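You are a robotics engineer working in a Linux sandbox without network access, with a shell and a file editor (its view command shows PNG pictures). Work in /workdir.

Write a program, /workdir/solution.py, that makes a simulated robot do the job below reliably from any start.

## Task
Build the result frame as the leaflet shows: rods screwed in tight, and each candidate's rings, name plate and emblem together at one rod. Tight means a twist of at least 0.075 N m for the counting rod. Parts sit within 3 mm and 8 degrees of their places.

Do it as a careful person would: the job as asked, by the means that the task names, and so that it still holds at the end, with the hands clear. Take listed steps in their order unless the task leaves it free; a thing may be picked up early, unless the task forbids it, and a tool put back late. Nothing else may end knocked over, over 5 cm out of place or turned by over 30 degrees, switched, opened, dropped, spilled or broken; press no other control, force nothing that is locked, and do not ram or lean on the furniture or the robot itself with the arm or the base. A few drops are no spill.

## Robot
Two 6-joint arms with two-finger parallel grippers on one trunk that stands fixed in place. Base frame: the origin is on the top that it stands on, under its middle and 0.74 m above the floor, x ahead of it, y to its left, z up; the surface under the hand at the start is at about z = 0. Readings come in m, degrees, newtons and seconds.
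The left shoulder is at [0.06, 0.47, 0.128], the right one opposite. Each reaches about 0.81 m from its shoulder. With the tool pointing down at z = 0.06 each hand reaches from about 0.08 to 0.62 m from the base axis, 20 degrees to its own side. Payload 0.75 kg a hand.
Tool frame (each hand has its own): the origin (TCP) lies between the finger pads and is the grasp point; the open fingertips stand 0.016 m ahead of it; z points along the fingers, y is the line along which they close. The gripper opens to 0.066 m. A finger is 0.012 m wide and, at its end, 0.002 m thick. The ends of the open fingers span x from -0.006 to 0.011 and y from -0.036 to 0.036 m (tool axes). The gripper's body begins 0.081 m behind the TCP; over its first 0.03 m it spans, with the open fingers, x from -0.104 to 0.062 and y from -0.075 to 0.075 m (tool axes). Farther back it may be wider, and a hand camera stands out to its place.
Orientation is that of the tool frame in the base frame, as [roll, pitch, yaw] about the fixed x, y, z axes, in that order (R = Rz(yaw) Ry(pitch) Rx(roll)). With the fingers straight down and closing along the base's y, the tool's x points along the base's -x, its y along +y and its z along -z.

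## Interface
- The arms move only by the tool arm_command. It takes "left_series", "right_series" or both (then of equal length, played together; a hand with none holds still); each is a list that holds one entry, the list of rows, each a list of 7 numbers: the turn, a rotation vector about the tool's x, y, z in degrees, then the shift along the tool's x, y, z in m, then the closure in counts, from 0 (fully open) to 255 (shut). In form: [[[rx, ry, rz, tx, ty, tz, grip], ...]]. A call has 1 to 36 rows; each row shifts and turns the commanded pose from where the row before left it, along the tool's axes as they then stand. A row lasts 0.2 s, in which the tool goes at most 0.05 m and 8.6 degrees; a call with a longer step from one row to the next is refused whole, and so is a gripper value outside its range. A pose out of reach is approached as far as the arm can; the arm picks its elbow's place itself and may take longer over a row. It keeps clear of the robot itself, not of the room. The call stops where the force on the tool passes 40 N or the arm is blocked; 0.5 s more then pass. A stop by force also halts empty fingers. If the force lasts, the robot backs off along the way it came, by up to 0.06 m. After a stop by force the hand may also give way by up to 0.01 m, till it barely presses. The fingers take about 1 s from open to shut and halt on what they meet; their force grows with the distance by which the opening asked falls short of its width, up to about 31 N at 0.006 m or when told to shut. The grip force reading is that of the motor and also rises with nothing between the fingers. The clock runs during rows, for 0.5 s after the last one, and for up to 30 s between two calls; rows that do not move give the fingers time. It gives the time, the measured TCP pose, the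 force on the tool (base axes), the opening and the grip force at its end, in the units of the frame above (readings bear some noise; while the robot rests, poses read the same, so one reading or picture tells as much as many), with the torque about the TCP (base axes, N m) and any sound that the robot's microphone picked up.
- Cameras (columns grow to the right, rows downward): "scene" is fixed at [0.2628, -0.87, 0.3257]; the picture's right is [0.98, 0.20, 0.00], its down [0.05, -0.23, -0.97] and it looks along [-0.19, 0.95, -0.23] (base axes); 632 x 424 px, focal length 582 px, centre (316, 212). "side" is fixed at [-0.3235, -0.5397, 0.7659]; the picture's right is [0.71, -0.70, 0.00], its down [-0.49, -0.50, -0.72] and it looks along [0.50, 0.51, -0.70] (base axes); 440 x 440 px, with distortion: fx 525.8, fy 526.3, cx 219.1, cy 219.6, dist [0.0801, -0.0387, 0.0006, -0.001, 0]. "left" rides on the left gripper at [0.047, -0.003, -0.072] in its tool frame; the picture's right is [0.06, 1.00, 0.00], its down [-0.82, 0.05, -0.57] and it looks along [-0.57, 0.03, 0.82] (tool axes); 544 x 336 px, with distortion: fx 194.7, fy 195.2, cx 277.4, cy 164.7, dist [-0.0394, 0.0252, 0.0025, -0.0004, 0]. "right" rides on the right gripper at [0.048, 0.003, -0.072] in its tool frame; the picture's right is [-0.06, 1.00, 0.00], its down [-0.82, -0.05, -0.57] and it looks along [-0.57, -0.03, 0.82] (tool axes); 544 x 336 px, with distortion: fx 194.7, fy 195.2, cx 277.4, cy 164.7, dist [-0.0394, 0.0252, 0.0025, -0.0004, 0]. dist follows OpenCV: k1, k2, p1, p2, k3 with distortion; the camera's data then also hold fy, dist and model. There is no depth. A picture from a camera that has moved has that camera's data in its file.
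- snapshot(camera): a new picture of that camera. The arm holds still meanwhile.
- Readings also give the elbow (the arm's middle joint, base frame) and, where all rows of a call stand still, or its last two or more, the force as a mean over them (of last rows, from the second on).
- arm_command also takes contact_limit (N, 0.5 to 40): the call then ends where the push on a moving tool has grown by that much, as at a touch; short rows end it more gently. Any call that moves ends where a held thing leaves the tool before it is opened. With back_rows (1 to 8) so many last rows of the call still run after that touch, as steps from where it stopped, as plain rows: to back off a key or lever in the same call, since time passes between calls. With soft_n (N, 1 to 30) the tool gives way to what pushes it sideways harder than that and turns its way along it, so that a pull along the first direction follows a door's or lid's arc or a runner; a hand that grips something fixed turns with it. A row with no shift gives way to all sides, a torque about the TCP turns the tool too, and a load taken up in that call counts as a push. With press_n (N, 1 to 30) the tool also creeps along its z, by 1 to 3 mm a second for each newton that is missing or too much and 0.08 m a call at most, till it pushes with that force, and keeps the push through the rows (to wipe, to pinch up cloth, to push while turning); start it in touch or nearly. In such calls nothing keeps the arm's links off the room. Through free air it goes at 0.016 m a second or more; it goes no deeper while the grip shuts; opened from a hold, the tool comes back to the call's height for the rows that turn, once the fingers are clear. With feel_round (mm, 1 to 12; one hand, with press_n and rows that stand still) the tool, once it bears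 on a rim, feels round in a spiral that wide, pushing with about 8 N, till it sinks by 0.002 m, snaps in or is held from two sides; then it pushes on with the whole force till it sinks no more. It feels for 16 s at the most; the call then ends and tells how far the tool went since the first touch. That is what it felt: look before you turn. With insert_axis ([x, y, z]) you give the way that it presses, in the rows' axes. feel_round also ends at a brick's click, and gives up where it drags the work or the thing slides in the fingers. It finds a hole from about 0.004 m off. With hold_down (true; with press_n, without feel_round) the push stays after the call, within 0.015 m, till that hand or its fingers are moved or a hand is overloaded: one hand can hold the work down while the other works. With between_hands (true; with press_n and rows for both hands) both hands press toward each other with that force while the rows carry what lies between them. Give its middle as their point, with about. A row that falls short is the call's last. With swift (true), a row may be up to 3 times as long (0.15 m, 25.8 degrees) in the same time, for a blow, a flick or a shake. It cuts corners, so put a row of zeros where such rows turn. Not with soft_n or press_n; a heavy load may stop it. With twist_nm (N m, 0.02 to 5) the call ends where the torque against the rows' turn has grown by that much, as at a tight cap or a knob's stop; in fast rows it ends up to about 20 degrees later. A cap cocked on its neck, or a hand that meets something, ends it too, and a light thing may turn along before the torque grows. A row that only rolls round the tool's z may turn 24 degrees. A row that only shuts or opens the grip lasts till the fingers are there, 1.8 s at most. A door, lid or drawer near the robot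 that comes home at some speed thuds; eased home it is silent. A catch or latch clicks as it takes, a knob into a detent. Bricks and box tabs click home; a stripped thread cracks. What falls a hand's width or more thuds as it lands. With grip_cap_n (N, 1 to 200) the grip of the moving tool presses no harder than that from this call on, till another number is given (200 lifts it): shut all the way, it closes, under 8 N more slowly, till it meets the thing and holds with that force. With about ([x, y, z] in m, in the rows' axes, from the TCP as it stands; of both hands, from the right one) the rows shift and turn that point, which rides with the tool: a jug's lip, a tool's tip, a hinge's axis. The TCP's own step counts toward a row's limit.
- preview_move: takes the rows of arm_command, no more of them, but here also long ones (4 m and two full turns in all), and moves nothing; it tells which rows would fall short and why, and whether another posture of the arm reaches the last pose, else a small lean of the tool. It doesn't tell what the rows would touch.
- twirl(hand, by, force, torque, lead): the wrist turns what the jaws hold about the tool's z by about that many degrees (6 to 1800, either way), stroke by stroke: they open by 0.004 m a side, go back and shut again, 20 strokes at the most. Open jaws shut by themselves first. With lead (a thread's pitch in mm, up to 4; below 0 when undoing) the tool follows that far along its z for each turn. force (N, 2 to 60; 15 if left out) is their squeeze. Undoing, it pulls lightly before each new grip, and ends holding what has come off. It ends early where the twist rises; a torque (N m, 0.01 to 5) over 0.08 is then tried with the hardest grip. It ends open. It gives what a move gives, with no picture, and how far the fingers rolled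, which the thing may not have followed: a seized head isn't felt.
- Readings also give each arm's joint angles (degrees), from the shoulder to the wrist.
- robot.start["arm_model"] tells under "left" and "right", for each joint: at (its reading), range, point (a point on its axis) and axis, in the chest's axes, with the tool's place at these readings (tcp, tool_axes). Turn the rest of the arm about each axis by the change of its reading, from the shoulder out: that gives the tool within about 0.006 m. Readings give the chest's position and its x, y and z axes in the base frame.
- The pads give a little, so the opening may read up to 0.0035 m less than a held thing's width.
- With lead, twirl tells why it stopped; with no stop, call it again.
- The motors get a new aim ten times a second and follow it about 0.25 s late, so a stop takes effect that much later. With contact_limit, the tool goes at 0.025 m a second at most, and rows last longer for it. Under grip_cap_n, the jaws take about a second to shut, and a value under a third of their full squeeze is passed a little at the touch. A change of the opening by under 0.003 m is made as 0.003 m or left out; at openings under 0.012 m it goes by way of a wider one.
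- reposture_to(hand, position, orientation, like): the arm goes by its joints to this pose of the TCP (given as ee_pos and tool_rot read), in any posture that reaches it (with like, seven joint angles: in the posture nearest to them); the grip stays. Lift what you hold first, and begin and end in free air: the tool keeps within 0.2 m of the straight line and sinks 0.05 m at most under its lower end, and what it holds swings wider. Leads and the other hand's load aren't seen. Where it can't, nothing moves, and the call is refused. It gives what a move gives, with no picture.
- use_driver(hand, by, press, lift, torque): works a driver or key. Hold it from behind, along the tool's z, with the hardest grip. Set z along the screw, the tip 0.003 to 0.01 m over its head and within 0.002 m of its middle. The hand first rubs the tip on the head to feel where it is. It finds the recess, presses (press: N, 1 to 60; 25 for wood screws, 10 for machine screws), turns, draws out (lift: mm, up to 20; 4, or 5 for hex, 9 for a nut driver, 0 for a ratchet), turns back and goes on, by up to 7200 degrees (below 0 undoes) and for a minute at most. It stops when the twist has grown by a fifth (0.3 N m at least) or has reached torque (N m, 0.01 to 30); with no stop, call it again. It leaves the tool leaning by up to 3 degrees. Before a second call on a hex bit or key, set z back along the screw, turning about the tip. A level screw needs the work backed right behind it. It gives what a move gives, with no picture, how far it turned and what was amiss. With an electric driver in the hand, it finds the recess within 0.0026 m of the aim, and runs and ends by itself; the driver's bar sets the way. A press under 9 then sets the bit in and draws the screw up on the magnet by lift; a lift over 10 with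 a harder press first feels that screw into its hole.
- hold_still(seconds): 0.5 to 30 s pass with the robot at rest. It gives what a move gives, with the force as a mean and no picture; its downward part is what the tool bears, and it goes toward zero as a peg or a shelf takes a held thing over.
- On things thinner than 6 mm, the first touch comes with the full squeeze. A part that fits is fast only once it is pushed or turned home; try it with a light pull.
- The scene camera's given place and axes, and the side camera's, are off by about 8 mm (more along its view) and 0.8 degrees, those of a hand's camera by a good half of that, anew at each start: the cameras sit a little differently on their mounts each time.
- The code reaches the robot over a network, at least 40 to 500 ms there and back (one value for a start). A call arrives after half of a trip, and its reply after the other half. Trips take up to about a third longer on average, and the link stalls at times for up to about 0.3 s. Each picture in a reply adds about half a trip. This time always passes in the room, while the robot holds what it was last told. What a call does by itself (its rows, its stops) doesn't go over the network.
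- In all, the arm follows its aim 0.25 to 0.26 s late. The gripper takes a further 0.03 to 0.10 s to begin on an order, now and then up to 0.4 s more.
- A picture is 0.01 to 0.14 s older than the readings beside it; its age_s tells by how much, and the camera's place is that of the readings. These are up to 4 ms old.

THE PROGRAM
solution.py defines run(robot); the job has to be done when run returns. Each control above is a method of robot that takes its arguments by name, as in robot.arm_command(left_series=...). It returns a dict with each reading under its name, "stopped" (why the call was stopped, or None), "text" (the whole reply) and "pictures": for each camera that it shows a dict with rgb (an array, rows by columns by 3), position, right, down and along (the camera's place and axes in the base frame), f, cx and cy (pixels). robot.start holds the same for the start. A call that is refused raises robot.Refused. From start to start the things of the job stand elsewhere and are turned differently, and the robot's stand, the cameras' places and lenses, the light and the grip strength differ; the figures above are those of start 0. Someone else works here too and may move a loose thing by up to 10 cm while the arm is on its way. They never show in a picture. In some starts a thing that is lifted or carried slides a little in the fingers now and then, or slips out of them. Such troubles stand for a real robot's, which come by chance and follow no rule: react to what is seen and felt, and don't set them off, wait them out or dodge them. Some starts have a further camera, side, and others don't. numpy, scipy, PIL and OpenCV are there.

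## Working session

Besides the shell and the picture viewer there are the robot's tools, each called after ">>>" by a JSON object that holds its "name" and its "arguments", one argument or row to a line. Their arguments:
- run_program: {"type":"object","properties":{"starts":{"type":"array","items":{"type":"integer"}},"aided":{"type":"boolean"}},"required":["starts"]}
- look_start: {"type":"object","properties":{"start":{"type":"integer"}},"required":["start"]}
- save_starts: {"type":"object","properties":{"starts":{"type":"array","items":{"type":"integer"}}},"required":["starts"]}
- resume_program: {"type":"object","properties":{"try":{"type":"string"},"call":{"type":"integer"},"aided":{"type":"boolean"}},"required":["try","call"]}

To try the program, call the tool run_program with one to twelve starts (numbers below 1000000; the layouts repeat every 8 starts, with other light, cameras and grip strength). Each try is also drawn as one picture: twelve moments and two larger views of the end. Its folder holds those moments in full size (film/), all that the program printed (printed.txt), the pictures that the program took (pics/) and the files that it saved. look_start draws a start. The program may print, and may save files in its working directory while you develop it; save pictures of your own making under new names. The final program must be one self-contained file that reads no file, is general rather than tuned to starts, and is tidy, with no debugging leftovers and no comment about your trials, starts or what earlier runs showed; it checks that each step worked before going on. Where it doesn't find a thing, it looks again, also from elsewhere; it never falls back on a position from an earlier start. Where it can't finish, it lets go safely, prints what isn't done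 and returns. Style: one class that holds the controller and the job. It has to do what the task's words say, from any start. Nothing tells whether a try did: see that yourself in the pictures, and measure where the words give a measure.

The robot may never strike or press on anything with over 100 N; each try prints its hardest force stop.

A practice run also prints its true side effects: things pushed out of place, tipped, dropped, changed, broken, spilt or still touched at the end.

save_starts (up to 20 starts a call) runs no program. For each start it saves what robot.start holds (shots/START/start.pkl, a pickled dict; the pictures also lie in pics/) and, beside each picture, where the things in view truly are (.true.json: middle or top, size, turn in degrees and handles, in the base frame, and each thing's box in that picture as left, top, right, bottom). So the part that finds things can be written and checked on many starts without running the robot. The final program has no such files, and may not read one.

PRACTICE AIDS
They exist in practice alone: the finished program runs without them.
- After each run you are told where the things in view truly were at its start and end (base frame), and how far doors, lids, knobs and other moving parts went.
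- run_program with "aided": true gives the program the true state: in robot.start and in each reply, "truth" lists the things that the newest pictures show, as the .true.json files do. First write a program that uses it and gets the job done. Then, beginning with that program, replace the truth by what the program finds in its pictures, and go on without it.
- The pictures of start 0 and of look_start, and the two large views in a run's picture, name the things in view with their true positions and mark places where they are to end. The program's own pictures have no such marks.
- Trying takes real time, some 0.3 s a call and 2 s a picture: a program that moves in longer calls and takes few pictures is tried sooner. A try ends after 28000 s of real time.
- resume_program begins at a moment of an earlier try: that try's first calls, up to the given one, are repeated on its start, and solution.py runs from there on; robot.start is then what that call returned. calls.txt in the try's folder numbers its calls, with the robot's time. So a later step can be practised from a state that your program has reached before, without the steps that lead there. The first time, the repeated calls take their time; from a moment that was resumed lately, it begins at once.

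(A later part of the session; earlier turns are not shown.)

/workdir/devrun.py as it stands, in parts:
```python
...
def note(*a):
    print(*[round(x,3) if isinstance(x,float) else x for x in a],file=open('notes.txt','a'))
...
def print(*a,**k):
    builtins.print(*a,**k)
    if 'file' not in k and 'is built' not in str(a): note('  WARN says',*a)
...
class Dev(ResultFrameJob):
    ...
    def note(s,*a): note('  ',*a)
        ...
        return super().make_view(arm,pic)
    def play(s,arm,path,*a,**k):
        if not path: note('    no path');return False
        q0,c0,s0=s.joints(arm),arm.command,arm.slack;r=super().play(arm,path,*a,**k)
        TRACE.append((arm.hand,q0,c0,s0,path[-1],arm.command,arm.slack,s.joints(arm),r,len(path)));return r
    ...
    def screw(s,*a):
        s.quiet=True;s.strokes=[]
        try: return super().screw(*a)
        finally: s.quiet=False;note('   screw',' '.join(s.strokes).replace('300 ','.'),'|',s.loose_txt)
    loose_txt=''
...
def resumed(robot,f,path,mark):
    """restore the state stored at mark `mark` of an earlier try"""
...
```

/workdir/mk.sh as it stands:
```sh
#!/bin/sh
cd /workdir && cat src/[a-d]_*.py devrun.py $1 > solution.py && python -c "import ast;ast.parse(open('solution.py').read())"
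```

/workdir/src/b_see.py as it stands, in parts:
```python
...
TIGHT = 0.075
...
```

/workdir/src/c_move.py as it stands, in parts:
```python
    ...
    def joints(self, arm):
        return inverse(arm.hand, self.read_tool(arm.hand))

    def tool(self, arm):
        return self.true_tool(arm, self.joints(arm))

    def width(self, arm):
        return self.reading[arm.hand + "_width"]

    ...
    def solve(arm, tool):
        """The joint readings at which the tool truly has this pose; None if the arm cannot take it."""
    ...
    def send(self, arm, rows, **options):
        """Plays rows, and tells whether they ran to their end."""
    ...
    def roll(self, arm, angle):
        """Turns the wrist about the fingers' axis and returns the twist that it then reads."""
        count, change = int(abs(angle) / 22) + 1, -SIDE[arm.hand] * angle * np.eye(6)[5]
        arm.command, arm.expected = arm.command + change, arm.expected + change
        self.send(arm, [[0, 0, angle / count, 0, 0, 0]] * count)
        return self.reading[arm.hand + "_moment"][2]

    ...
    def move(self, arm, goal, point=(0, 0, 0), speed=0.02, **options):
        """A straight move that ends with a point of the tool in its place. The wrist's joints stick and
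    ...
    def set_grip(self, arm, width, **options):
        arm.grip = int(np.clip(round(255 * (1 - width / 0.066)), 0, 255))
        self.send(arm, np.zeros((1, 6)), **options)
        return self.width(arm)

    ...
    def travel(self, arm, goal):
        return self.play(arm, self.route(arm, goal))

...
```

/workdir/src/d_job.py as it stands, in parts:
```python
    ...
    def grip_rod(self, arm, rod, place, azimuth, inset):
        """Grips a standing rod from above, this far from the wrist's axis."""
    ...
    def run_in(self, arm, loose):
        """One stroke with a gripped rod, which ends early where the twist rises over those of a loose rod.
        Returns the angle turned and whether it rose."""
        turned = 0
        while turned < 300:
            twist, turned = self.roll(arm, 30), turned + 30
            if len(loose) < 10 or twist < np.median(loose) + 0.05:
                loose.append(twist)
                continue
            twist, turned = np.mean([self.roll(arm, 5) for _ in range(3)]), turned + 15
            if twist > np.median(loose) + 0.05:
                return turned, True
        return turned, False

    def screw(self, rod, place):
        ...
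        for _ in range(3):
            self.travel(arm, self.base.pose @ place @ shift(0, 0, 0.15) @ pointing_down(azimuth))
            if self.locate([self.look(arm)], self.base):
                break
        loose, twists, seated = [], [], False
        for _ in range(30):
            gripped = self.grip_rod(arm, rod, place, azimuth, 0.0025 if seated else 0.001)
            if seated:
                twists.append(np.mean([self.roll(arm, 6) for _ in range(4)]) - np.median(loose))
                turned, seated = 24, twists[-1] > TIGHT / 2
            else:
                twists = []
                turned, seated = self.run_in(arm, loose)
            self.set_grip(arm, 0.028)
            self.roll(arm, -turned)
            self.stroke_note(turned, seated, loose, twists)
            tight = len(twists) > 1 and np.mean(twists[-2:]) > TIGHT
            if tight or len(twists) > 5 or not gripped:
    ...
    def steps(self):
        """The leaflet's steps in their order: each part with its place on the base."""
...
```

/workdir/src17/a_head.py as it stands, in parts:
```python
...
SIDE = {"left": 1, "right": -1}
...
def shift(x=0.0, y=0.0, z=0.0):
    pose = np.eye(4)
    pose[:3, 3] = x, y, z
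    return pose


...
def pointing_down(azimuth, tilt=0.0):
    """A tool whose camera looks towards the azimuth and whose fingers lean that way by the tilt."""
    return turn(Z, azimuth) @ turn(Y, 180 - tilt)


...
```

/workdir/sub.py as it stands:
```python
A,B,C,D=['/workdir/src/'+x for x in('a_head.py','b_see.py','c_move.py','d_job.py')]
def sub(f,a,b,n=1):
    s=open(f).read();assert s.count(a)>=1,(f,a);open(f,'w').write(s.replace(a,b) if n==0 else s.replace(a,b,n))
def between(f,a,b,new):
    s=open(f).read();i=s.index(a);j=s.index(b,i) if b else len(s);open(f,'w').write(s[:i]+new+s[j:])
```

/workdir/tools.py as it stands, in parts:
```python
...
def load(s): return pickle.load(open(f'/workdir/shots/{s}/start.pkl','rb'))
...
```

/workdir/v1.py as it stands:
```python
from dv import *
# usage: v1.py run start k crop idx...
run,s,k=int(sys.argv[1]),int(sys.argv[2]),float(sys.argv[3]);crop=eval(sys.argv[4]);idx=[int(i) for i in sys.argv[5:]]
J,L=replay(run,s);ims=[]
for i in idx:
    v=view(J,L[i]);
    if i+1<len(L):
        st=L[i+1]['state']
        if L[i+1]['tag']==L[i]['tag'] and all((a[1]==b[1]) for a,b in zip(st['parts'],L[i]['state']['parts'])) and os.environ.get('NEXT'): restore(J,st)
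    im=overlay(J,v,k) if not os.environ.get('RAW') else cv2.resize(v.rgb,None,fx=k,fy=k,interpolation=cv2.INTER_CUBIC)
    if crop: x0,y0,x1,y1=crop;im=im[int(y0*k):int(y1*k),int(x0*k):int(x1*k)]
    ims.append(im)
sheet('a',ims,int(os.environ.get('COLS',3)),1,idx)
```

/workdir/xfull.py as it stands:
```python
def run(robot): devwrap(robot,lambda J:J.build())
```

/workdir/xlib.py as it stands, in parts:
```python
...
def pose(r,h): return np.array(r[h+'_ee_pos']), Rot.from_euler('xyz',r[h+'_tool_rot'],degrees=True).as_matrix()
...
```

>>> {"name": "run_program", "arguments": {
  "starts": [16,17,18,19]
}}

```text
start 16: the program ran to its end; ended at 1350 s after 1038 calls; force stops 0; side effects: none; picture: runs/019_start16/film.png
truly, at the start (base frame, m): frame base middle [0.18, 0.013, 0.019], turned -89.0 degrees; vote ring middle [0.306, 0.227, 0.008], turned -76.0 degrees; vote ring middle [0.306, 0.299, 0.008], turned -100.0 degrees; vote ring middle [0.26, 0.369, 0.008], turned -105.0 degrees; vote ring middle [0.313, 0.455, 0.008], turned -73.0 degrees; vote ring middle [0.061, 0.147, 0.008], turned -91.0 degrees; name plate middle [-0.007, -0.097, 0.015], turned -74.0 degrees; star emblem middle [0.154, -0.224, 0.032], turned -77.0 degrees; vote ring middle [0.187, 0.229, 0.008], turned -57.0 degrees; vote ring middle [0.172, 0.385, 0.008], turned -88.0 degrees; vote ring middle [0.019, 0.228, 0.008], turned -87.0 degrees; name plate middle [0.025, -0.231, 0.015], turned -56.0 degrees; tree emblem middle [0.087, -0.261, 0.031], turned -91.0 degrees; vote ring middle [0.026, 0.294, 0.008], turned -114.0 degrees; vote ring middle [0.108, 0.31, 0.008], turned -80.0 degrees; name plate middle [0.094, -0.331, 0.015], turned -73.0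 degrees
truly, at the end (base frame, m): frame base middle [0.171, 0.015, 0.019], turned -92.0 degrees; vote ring middle [0.195, 0.098, 0.038], turned -91.0 degrees; vote ring middle [0.195, 0.099, 0.07], turned -139.0 degrees; vote ring middle [0.196, 0.099, 0.102], turned -145.0 degrees; vote ring middle [0.195, 0.098, 0.086], turned -144.0 degrees; vote ring middle [0.195, 0.098, 0.054], turned -64.0 degrees; name plate middle [0.14, 0.101, 0.045], turned -92.0 degrees; star emblem middle [0.154, -0.224, 0.032], turned -77.0 degrees; vote ring middle [0.192, 0.013, 0.038], turned -57.0 degrees; vote ring middle [0.192, 0.014, 0.07], turned -73.0 degrees; vote ring middle [0.191, 0.015, 0.054], turned -59.0 degrees; name plate middle [0.025, -0.231, 0.015], turned -56.0 degrees; tree emblem middle [0.087, -0.261, 0.031], turned -91.0 degrees; vote ring middle [0.189, -0.072, 0.054], turned -15.0 degrees; vote ring middle [0.188, -0.071, 0.038], turned -9.0 degrees; name plate middle [0.094, -0.331, 0.015], turned -73.0 degrees
~~~~^^^^^^^^^^^^^^^^
  File "solution.py", line 895, in survey
    if self.travel(arm, shift(x, s * y, max(z, top + 0.025 - lowest)) @ pose):
       ~~~~~~~~~~~^^^^^^^^^^^^^^^^^^^^^^^^^^^^^^^^^^^^^^^^^^^^^^^^^^^^^^^^^^^
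  File "solution.py", line 862, in travel
    return self.play(arm, self.route(arm, goal))
           ~~~~~~~~~^^^^^^^^^^^^^^^^^^^^^^^^^^^^
  File "solution.py", line 1387, in play
    TRACE.append((arm.hand,q0,c0,s0,path[-1],arm.command,arm.slack,s.joints(arm),r,len(path)));return r
                                    ~~~~^^^^
TypeError: 'NoneType' object is not subscriptable

start 17: the program ran to its end; ended at 1550 s after 1208 calls; force stops 0; side effects: none; picture: runs/019_start17/film.png
truly, at the start (base frame, m): frame base middle [0.188, 0.006, 0.019], turned -92.0 degrees; vote ring middle [0.296, 0.204, 0.008], turned -92.0 degrees; vote ring middle [0.284, 0.27, 0.008], turned -74.0 degrees; vote ring middle [0.284, 0.378, 0.008], turned -72.0 degrees; vote ring middle [0.361, 0.425, 0.008], turned -123.0 degrees; vote ring middle [0.213, 0.198, 0.008], turned -102.0 degrees; name plate middle [0.086, -0.166, 0.015], turned -86.0 degrees; star emblem middle [0.182, -0.208, 0.032], turned -78.0 degrees; vote ring middle [0.173, 0.293, 0.008], turned -83.0 degrees; vote ring middle [0.211, 0.386, 0.008], turned -104.0 degrees; vote ring middle [0.077, 0.155, 0.008], turned -89.0 degrees; name plate middle [-0.018, -0.236, 0.015], turned -66.0 degrees; tree emblem middle [0.059, -0.264, 0.031], turned -77.0 degrees; vote ring middle [0.097, 0.231, 0.008], turned -71.0 degrees; vote ring middle [0.01, 0.3, 0.008], turned -123.0 degrees; name plate middle [-0.035, -0.312, 0.015], turned -89.0 degrees
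truly, at the end (base frame, m): frame base middle [0.184, 0.008, 0.019], turned -92.0 degrees; vote ring middle [0.207, 0.092, 0.054], turned -118.0 degrees; vote ring middle [0.207, 0.093, 0.07], turned -95.0 degrees; vote ring middle [0.207, 0.092, 0.102], turned -112.0 degrees; vote ring middle [0.207, 0.092, 0.086], turned 179.0 degrees; vote ring middle [0.206, 0.092, 0.038], turned -112.0 degrees; name plate middle [0.152, 0.094, 0.045], turned -92.0 degrees; star emblem middle [0.207, 0.093, 0.175], turned -92.0 degrees; vote ring middle [0.204, 0.008, 0.054], turned -106.0 degrees; vote ring middle [0.204, 0.008, 0.07], turned -146.0 degrees; vote ring middle [0.203, 0.007, 0.038], turned -114.0 degrees; name plate middle [0.149, 0.009, 0.045], turned -92.0 degrees; tree emblem middle [0.203, 0.008, 0.174], turned -92.0 degrees; vote ring middle [0.201, -0.078, 0.038], turned 15.0 degrees; vote ring middle [0.201, -0.077, 0.054], turned -16.0 degrees; name plate middle [0.147, -0.076, 0.045], turned -92.0 degrees
The result frame is built.

start 18: the program ran to its end; ended at 1131 s after 973 calls; force stops 0; side effects: none; picture: runs/019_start18/film.png
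truly, at the start (base frame, m): frame base middle [0.128, 0.036, 0.019], turned -95.0 degrees; vote ring middle [0.275, 0.158, 0.008], turned -98.0 degrees; vote ring middle [0.256, 0.268, 0.008], turned -101.0 degrees; vote ring middle [0.261, 0.377, 0.008], turned -76.0 degrees; vote ring middle [0.223, 0.486, 0.008], turned -125.0 degrees; vote ring middle [0.182, 0.236, 0.008], turned -86.0 degrees; name plate middle [0.112, -0.159, 0.015], turned -113.0 degrees; star emblem middle [0.169, -0.166, 0.032], turned -100.0 degrees; vote ring middle [0.19, 0.3, 0.008], turned -86.0 degrees; vote ring middle [0.181, 0.373, 0.008], turned -78.0 degrees; vote ring middle [0.11, 0.227, 0.008], turned -85.0 degrees; name plate middle [-0.012, -0.176, 0.015], turned -95.0 degrees; tree emblem middle [0.162, -0.27, 0.031], turned -88.0 degrees; vote ring middle [0.083, 0.303, 0.008], turned -84.0 degrees; vote ring middle [0.014, 0.252, 0.008], turned -104.0 degrees; name plate middle [0.006, -0.339, 0.015], turned -51.0 degrees
truly, at the end (base frame, m): frame base middle [0.13, 0.037, 0.019], turned -95.0 degrees; vote ring middle [0.158, 0.12, 0.054], turned -108.0 degrees; vote ring middle [0.158, 0.12, 0.038], turned -133.0 degrees; vote ring middle [0.158, 0.119, 0.102], turned -132.0 degrees; vote ring middle [0.158, 0.119, 0.086], turned 146.0 degrees; vote ring middle [0.157, 0.121, 0.07], turned -90.0 degrees; name plate middle [0.112, -0.159, 0.015], turned -113.0 degrees; star emblem middle [0.169, -0.166, 0.032], turned -100.0 degrees; vote ring middle [0.151, 0.035, 0.054], turned -110.0 degrees; vote ring middle [0.15, 0.035, 0.07], turned -122.0 degrees; vote ring middle [0.15, 0.035, 0.038], turned -153.0 degrees; name plate middle [-0.012, -0.176,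 0.015], turned -95.0 degrees; tree emblem middle [0.162, -0.27, 0.031], turned -88.0 degrees; vote ring middle [0.142, -0.049, 0.038], turned -131.0 degrees; vote ring middle [0.014, 0.252, 0.008], turned -104.0 degrees; name plate middle [0.006, -0.339, 0.015], turned -51.0 degrees
, in put_in
    self.release(arm)
    ~~~~~~~~~~~~^^^^^
  File "solution.py", line 1182, in release
    self.travel(arm, tool @ shift(0, 0, rise / tool[2, 2]))
    ~~~~~~~~~~~^^^^^^^^^^^^^^^^^^^^^^^^^^^^^^^^^^^^^^^^^^^^
  File "solution.py", line 862, in travel
    return self.play(arm, self.route(arm, goal))
           ~~~~~~~~~^^^^^^^^^^^^^^^^^^^^^^^^^^^^
  File "solution.py", line 1387, in play
    TRACE.append((arm.hand,q0,c0,s0,path[-1],arm.command,arm.slack,s.joints(arm),r,len(path)));return r
                                    ~~~~^^^^
TypeError: 'NoneType' object is not subscriptable

start 19: the program ran to its end; ended at 1567 s after 1227 calls; force stops 0; side effects: none; picture: runs/019_start19/film.png
truly, at the start (base frame, m): frame base middle [0.151, 0.031, 0.019], turned -83.0 degrees; vote ring middle [0.273, 0.214, 0.008], turned -107.0 degrees; vote ring middle [0.303, 0.297, 0.008], turned -77.0 degrees; vote ring middle [0.319, 0.367, 0.008], turned -86.0 degrees; vote ring middle [0.259, 0.473, 0.008], turned -100.0 degrees; vote ring middle [0.176, 0.217, 0.008], turned -80.0 degrees; name plate middle [0.04, -0.189, 0.015], turned -126.0 degrees; star emblem middle [0.106, -0.205, 0.032], turned -103.0 degrees; vote ring middle [0.225, 0.295, 0.008], turned -118.0 degrees; vote ring middle [0.217, 0.386, 0.008], turned -78.0 degrees; vote ring middle [0.03, 0.092, 0.008], turned -55.0 degrees; name plate middle [0.051, -0.282, 0.015], turned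 -53.0 degrees; tree emblem middle [0.16, -0.25, 0.031], turned -121.0 degrees; vote ring middle [-0.005, 0.171, 0.008], turned -87.0 degrees; vote ring middle [-0.001, 0.28, 0.008], turned -113.0 degrees; name plate middle [-0.011, -0.261, 0.015], turned -86.0 degrees
truly, at the end (base frame, m): frame base middle [0.152, 0.036, 0.019], turned -85.0 degrees; vote ring middle [0.164, 0.122, 0.054], turned -122.0 degrees; vote ring middle [0.165, 0.123, 0.086], turned -109.0 degrees; vote ring middle [0.164, 0.122, 0.07], turned -129.0 degrees; vote ring middle [0.165, 0.123, 0.102], turned -176.0 degrees; vote ring middle [0.165, 0.122, 0.038], turned -87.0 degrees; name plate middle [0.11, 0.118, 0.045], turned -85.0 degrees; star emblem middle [0.165, 0.123, 0.175], turned -85.0 degrees; vote ring middle [0.172, 0.037, 0.038], turned -118.0 degrees; vote ring middle [0.172, 0.038, 0.07], turned -119.0 degrees; vote ring middle [0.172, 0.038, 0.054], turned 2.0 degrees; name plate middle [0.118, 0.033, 0.045], turned -85.0 degrees; tree emblem middle [0.172, 0.038, 0.174], turned -85.0 degrees; vote ring middle [0.18, -0.047, 0.038], turned -48.0 degrees; vote ring middle [0.18, -0.046, 0.054], turned -146.0 degrees; name plate middle [0.126, -0.052, 0.045], turned -85.0 degrees
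The result frame is built.
```

```bash
cd /workdir && python - <<'E'
from sub import *
V='/workdir/devrun.py'
sub(V,"    def play(s,arm,path,*a,**k):\n","    def play(s,arm,path,*a,**k):\n        if not path: note('    no path');return False\n")
E
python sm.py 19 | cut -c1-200
```

```text
start16 1 1 1| 1 1 1 1 1| 1 1 1| 1 1| 1 done 13 cpu 63.8 sim 1349.1 pics 122 
    screw .......75! <75> <73> <80> | 90 ; ..315 ....75! <105> <95> | 80 ; .315 ..315 315 315 45! <52> <80> <65> <85> <80> | 120
    [13]TypeError: 'NoneType' object is not subscriptable
    [13] WARN says ~~~~^^^^^^^^^^^^^^^^
    [13]TypeError: 'NoneType' object is not subscriptable
start17 1 1 1| 1p2 1 1 1 1| 1 1 1| 1 1| 1 1 1| 1| 1 1 1 done 20 cpu 77.1 sim 1550.4 pics 150 
    screw .315 ....315 45! <145> <130> | 80 ; ..315 ....75! <105> <97> | 80 ; .315 .....45! <128> <130> | 110
    [3] #63 ring FAIL 0.00
    [3] SEARCH yellow ring True 1 pics (array([238.1, 252.4, 0 ]), 0)
    [3] pick FAILED 0.057
start18 1 1 1| 1 1 1 1 1| 1 1 1| 1 done 11 cpu 58.9 sim 1131.4 pics 110 
    screw .....315 .75! <68> <70> <78> <80> | 120 ; ......315 75! <85> <90> | 110 ; ......315 75! <75> <58> <95> | 90
    [11]TypeError: 'NoneType' object is not subscriptable
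    [11] WARN says , in put_in
    [11]TypeError: 'NoneType' object is not subscriptable
start19 1 1 1| 1 1 1 1 1| 1p2 1 1| 1 1| 1 1 1| 1| 1 1 1 done 20 cpu 78.1 sim 1566.6 pics 149 
    screw .315 300! <35> 315 315 .285! <108> <115> | 80 ; ..315 330 330 315 300! <117> <105> | 80 ; ..315 ...315 45! <110> <100> | 90
    [1] !! 354 left hand out of reach, approached as far as the arm can: row 1 (row 1: joint 6 at its 
    [1] !! 379 left hand out of reach, approached as far as the arm can: row 1 (row 1: joint 6 at its 
    [8] #87 ring FAIL 0.00
    [8] SEARCH green ring True 1 pics (array([167.8, 335.8, 0 ]), 0)
    [8] pick FAILED 0.057
```

View /workdir/runs/019_start17/film.png

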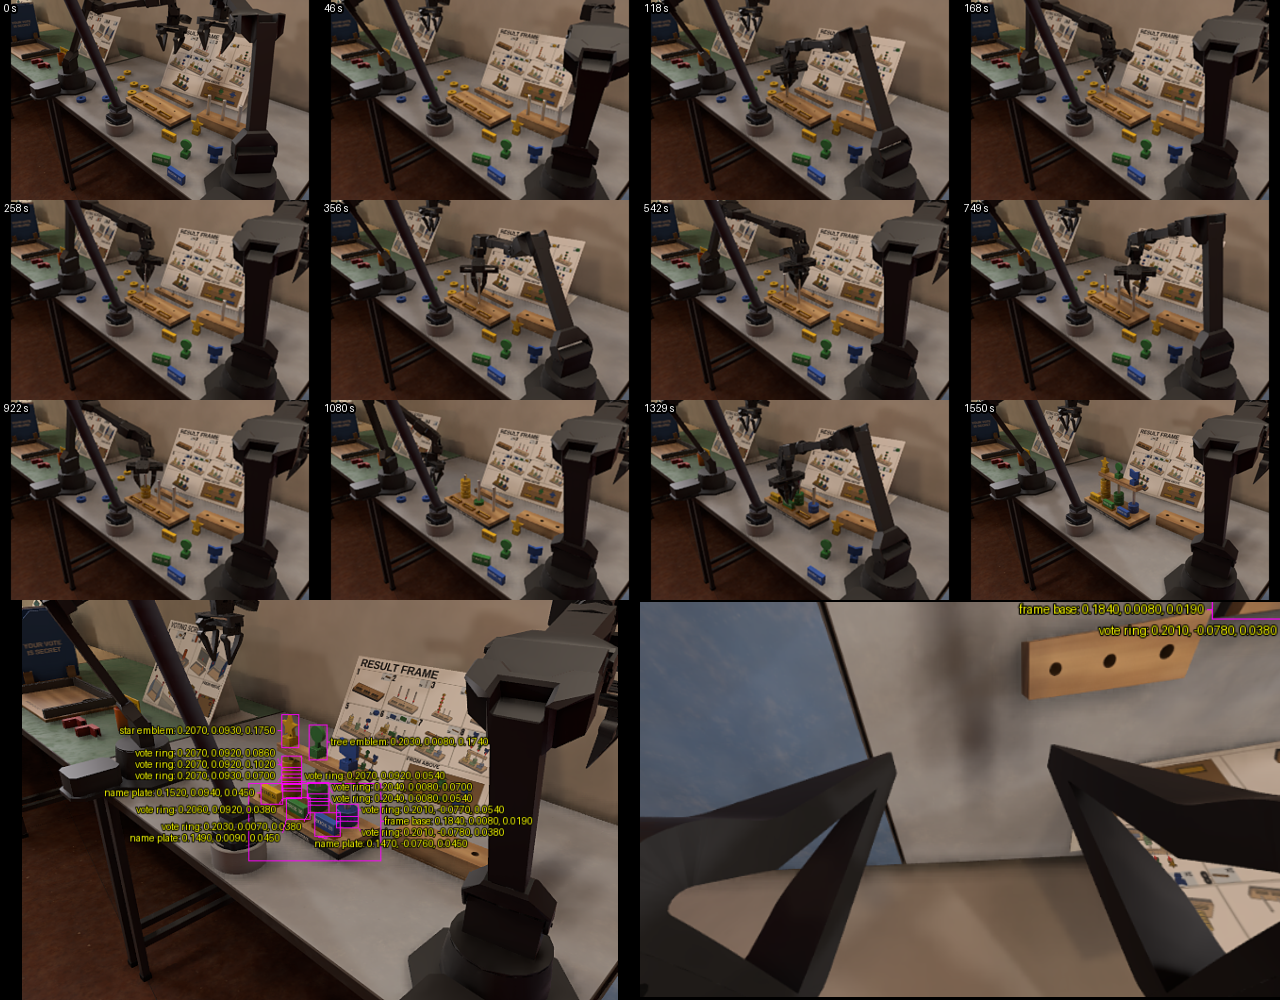

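```bash
cd /workdir && python - <<'E'
import json,glob,pickle,numpy as np
print({t['name'] for f in glob.glob('shots/*/pics/*.true.json') for t in json.load(open(f))['things']})
d=json.load(open(glob.glob('shots/0/pics/*scene.true.json')[0]));print(d.keys(),d['things'][0])
for s in (16,17,18,19):
    D=pickle.load(open(f'runs/019_start{s}/log.pkl','rb'))
    print(s,{h:sorted({round(l['r'][h+'_grasp_force']) for l in D['log'] if l['r'][h+'_grasp_force']>10}) for h in('left','right')},[m['call'] for m in D['marks'][:4]])
E
ls runs/019_start18 runs/019_start18/* | head -30; sed -n '200,204p' runs/019_start18/calls.txt | cut -c1-200; ls e*.py x*.py; cat e13.py 2>/dev/null | head -40
```

```text
{'frame base', 'name plate', 'vote ring', 'tree emblem', 'star emblem'}
dict_keys(['time_s', 'things']) {'name': 'frame base', 'centre': [0.18, 0.013, 0.019], 'size': [0.28, 0.11, 0.038], 'yaw': -89.0, 'tilt': 0, 'foot_top_z': [0.0, 0.038], 'box': [329, 236, 415, 318]}
16 {'left': [31, 32, 33], 'right': [33]} [38, 230, 431, 662]
17 {'left': [32, 33, 34], 'right': [32, 33, 34]} [38, 235, 431, 616]
18 {'left': [23, 24], 'right': [23, 24]} [38, 259, 449, 657]
19 {'left': [32, 33, 34], 'right': [32, 33, 34]} [38, 248, 452, 639]
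runs/019_start18/calls.txt
runs/019_start18/film.png
runs/019_start18/log.pkl
runs/019_start18/notes.txt
runs/019_start18/printed.txt
runs/019_start18/solution.py

runs/019_start18:
calls.txt
film
film.png
log.pkl
notes.txt
pics
printed.txt
solution.py

runs/019_start18/film:
00_0s.png
01_41s.png
02_97s.png
03_141s.png
04_200s.png
05_277s.png
06_384s.png
07_525s.png
08_723s.png
09_845s.png
10_987s.png
11_1131s.png
200 269.0 s arm_command
201 269.1 s snapshot
202 269.9 s arm_command
203 270.7 s arm_command
204 271.7 s arm_command
e1.py
e2.py
e3.py
em1.py
x1.py
x2.py
x3.py
x4.py
x5.py
x6.py
xfull.py
xlib.py
```

```bash
cd /workdir && cat > x7.py <<'E'
def exp(J):
    rod,place=J.steps()[0];arm=J.arms['left'];J.quiet=True
    J.reading=J.robot.hold_still(seconds=.5)
    stand=J.base.pose@place@shift(0,0,.08);az=100-SIDE['left']*J.solve(arm,stand@pointing_down(0))[5]
    J.set_grip(arm,.028);J.travel(arm,shift(0,0,.07)@stand@pointing_down(az))
    def lag(): return (arm.command-J.joints(arm))[5]*-SIDE['left']
    def series(name,steps,hold=0):
        M=[];Lg=[]
        for a in steps: M.append(J.roll(arm,a));Lg.append(lag())
        for _ in range(hold): J.send(arm,np.zeros((1,6)));M.append(J.reading['left_moment'][2]);Lg.append(lag())
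        note(name,'M',np.round(np.array(M)*100).astype(int),'lag',np.round(np.array(Lg)*100).astype(int),'w',round(J.width(arm)*1e3,1),'F',J.reading['left_grasp_force'],'t',round(J.reading['time'],1))
        return sum(steps)
    def trial(name,steps,inset=.0025,dz=0,hold=3):
        J.grip_rod(arm,rod,place@shift(0,0,dz),az,inset)
        t=series(name,steps,hold);J.set_grip(arm,.028);J.roll(arm,-t)
    J.roll(arm,-series('free6',[6]*6,3));J.roll(arm,-series('free20',[20]*4,3))
    for rep in range(2):
        trial('A6',[6]*5);trial('B20',[20]*3);trial('C2',[2]*6);trial('B44',[43]*2)
        for i in (0,.001,.004): trial(f'in{i}',[6]*5,i,hold=0)
        for dz in (.018,-.015): trial(f'dz{dz}',[6]*5,dz=dz,hold=0)
    trial('undo',[-2]*6+[-6]*4+[-20]*2);trial('redo',[6]*16)
    J.move(arm,shift(0,0,.06)@J.tool(arm))
def run(robot): resumed(robot,exp,'019_start18',1)
E
./mk.sh x7.py
```

```text
(no output)
```

>>> {"name": "resume_program", "arguments": {
  "try": "019_start18",
  "call": 259
}}

```text
start 18: the program ran to its end; ended at 587 s after 310 calls; force stops 0; side effects: none; picture: runs/020_start18/film.png
truly, at the start (base frame, m): frame base middle [0.128, 0.036, 0.019], turned -95.0 degrees; vote ring middle [0.275, 0.158, 0.008], turned -98.0 degrees; vote ring middle [0.256, 0.268, 0.008], turned -101.0 degrees; vote ring middle [0.261, 0.377, 0.008], turned -76.0 degrees; vote ring middle [0.223, 0.486, 0.008], turned -125.0 degrees; vote ring middle [0.182, 0.236, 0.008], turned -86.0 degrees; name plate middle [0.112, -0.159, 0.015], turned -113.0 degrees; star emblem middle [0.169, -0.166, 0.032], turned -100.0 degrees; vote ring middle [0.19, 0.3, 0.008], turned -86.0 degrees; vote ring middle [0.181, 0.373, 0.008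], turned -78.0 degrees; vote ring middle [0.11, 0.227, 0.008], turned -85.0 degrees; name plate middle [-0.012, -0.176, 0.015], turned -95.0 degrees; tree emblem middle [0.162, -0.27, 0.031], turned -88.0 degrees; vote ring middle [0.083, 0.303, 0.008], turned -84.0 degrees; vote ring middle [0.014, 0.252, 0.008], turned -104.0 degrees; name plate middle [0.006, -0.339, 0.015], turned -51.0 degrees
truly, at the end (base frame, m): frame base middle [0.129, 0.042, 0.019], turned -94.0 degrees; vote ring middle [0.275, 0.158, 0.008], turned -98.0 degrees; vote ring middle [0.256, 0.268, 0.008], turned -101.0 degrees; vote ring middle [0.261, 0.377, 0.008], turned -76.0 degrees; vote ring middle [0.223, 0.486, 0.008], turned -125.0 degrees; vote ring middle [0.182, 0.236, 0.008], turned -86.0 degrees; name plate middle [0.112, -0.159, 0.015], turned -113.0 degrees; star emblem middle [0.169, -0.166, 0.032], turned -100.0 degrees; vote ring middle [0.19, 0.3, 0.008], turned -86.0 degrees; vote ring middle [0.181, 0.373, 0.008], turned -78.0 degrees; vote ring middle [0.11, 0.227, 0.008], turned -85.0 degrees; name plate middle [-0.012, -0.176, 0.015], turned -95.0 degrees; tree emblem middle [0.162, -0.27, 0.031], turned -88.0 degrees; vote ring middle [0.083, 0.303, 0.008], turned -84.0 degrees; vote ring middle [0.014, 0.252, 0.008], turned -104.0 degrees; name plate middle [0.006, -0.339, 0.015], turned -51.0 degrees
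```

```bash
cd /workdir && tr -s ' ' < runs/020_start18/notes.txt | cut -c1-190
```

```text
free6 M [10 11 10 9 9 13 10 13 12] lag [ 94 82 125 96 109 91 84 84 84] w 27.6 F 0.0 t 333.7
free20 M [12 7 13 9 10 8 11] lag [143 83 131 101 65 65 65] w 27.6 F 0.0 t 340.2
A6 M [16 23 25 19 16 18 21 15] lag [ 75 98 130 130 117 106 96 96] w 10.8 F 23.6 t 356.2
B20 M [25 19 23 20 24 20] lag [121 81 133 101 101 101] w 10.8 F 24.2 t 365.1
C2 M [21 19 26 21 22 25 20 21 18] lag [102 82 93 94 100 112 112 112 112] w 10.8 F 24.4 t 378.4
B44 M [19 21 27 26 21] lag [132 132 100 90 90] w 10.6 F 24.1 t 389.4
in0 M [20 24 21 17 18] lag [121 132 101 107 114] w 10.8 F 23.9 t 398.1
in0.001 M [16 20 25 25 13] lag [102 118 123 145 100] w 10.8 F 23.3 t 408.1
in0.004 M [19 24 28 23 20] lag [ 89 74 61 89 101] w 10.8 F 24.6 t 417.2
dz0.018 M [16 24 20 17 16] lag [81 88 84 95 83] w 10.8 F 24.1 t 430.6
dz-0.015 M [19 19 25 25 20] lag [118 109 128 118 158] w 10.8 F 24.5 t 440.1
A6 M [14 22 23 21 20 15 18 10] lag [ 99 108 86 110 73 52 52 42] w 10.8 F 24.4 t 452.6
B20 M [21 22 25 21 21 21] lag [152 102 128 98 98 88] w 10.8 F 24.5 t 465.4
C2 M [18 14 21 22 24 22 23 19 20] lag [109 91 89 98 118 141 141 141 141] w 10.8 F 23.7 t 477.9
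B44 M [21 21 26 24 24] lag [154 133 111 111 111] w 10.6 F 24.2 t 487.3
in0 M [18 16 19 20 19] lag [ 97 117 109 114 120] w 10.8 F 24.0 t 497.8
in0.001 M [14 17 27 17 21] lag [ 88 129 133 99 88] w 10.8 F 24.1 t 508.0
in0.004 M [16 27 29 28 20] lag [ 67 137 115 130 124] w 10.8 F 24.2 t 518.5
dz0.018 M [ 9 22 22 23 16] lag [ 84 124 120 125 103] w 10.8 F 24.2 t 528.5
dz-0.015 M [12 22 20 15 14] lag [ 54 139 81 86 122] w 10.8 F 24.1 t 541.7
undo M [-13 -15 -18 -18 -13 -16 -23 -19 -20 -24 -21 -24 -15 -15 -12] lag [ -42 -35 -10 -31 7 -51 -74 -32 -55 -44 -82 -253 -232 -232 -234] w 10.6 F 24.2 t 561.3
redo M [13 21 29 24 19 10 24 20 21 27 21 17 18 23 21 15 17 16 14] lag [-136 -88 -81 -100 -113 -148 -83 -103 -81 -57 -95 -139 -87 -97 -140 -118 -129 -129 -129] w 10.8 F 24.2 t 582.3
END done 1 cpu 1.8 sim 586.5 pics 20
```

```bash
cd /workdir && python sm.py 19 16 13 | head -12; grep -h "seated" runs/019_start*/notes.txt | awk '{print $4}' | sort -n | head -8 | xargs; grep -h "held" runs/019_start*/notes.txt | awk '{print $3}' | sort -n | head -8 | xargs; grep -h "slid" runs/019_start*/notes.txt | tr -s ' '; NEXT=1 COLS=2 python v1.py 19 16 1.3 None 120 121
```

```text
[13] yellow plate call 1003 t 1293
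 plan right tilt 30 w 14 az 106 88 score 8.3 at [-2.1 -96.6 0 ] call 1005
 #117 plate 0.92 [0.3 0.6 -0.1 0 0 -0.2]
 #119 held 0.71 [0.4 0 -2.1 0 0 0.1] 
 #119 base 0.62 [0.1 0.1 0.1 0 0 -0.3]
 press n 7 end [-0.4 0.1 -7.5 1. ]
 lowered [-0.4 0.4 0.2] 12.7
 #120 held 0.64 [0.1 -0.1 -0.3 0 1. 0 ] 
 entered 7.8
Traceback (most recent call last):
 File "solution.py", line 1452, in devwrap
 try: f(J)
rod 0.47 0.60 0.61 0.67 0.72 0.73
0.55 0.55 0.56 0.59 0.59 0.59 0.60 0.60
 #117 held 0.71 [ 1.1 0. -2.2 0. 1.4 -0.1] slid 
```

View /workdir/tmp/a.png

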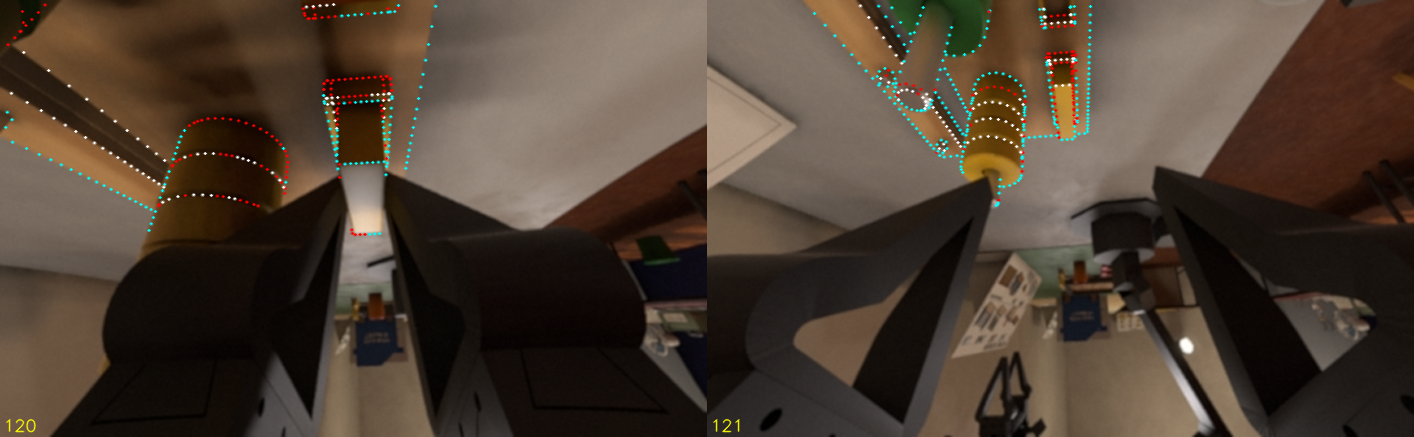

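```bash
cd /workdir && python - <<'E'
from sub import *
sub(D,"        while turned < 300:\n","        while turned <= 270:\n")
sub(D,'''                twists.append(np.mean([self.roll(arm, 6) for _ in range(4)]) - np.median(loose))
                turned, seated = 24, twists[-1] > TIGHT / 2''','''                twists.append(np.mean([self.roll(arm, 6) for _ in range(5)][1:]) - np.median(loose))
                turned, seated = 30, twists[-1] > TIGHT / 2''')
sub('/workdir/devrun.py',".replace('300 ','.')",".replace('300 ','.').replace('315 ','.').replace('285 ','.')")
E
./mk.sh xfull.py
```

```text
(no output)
```

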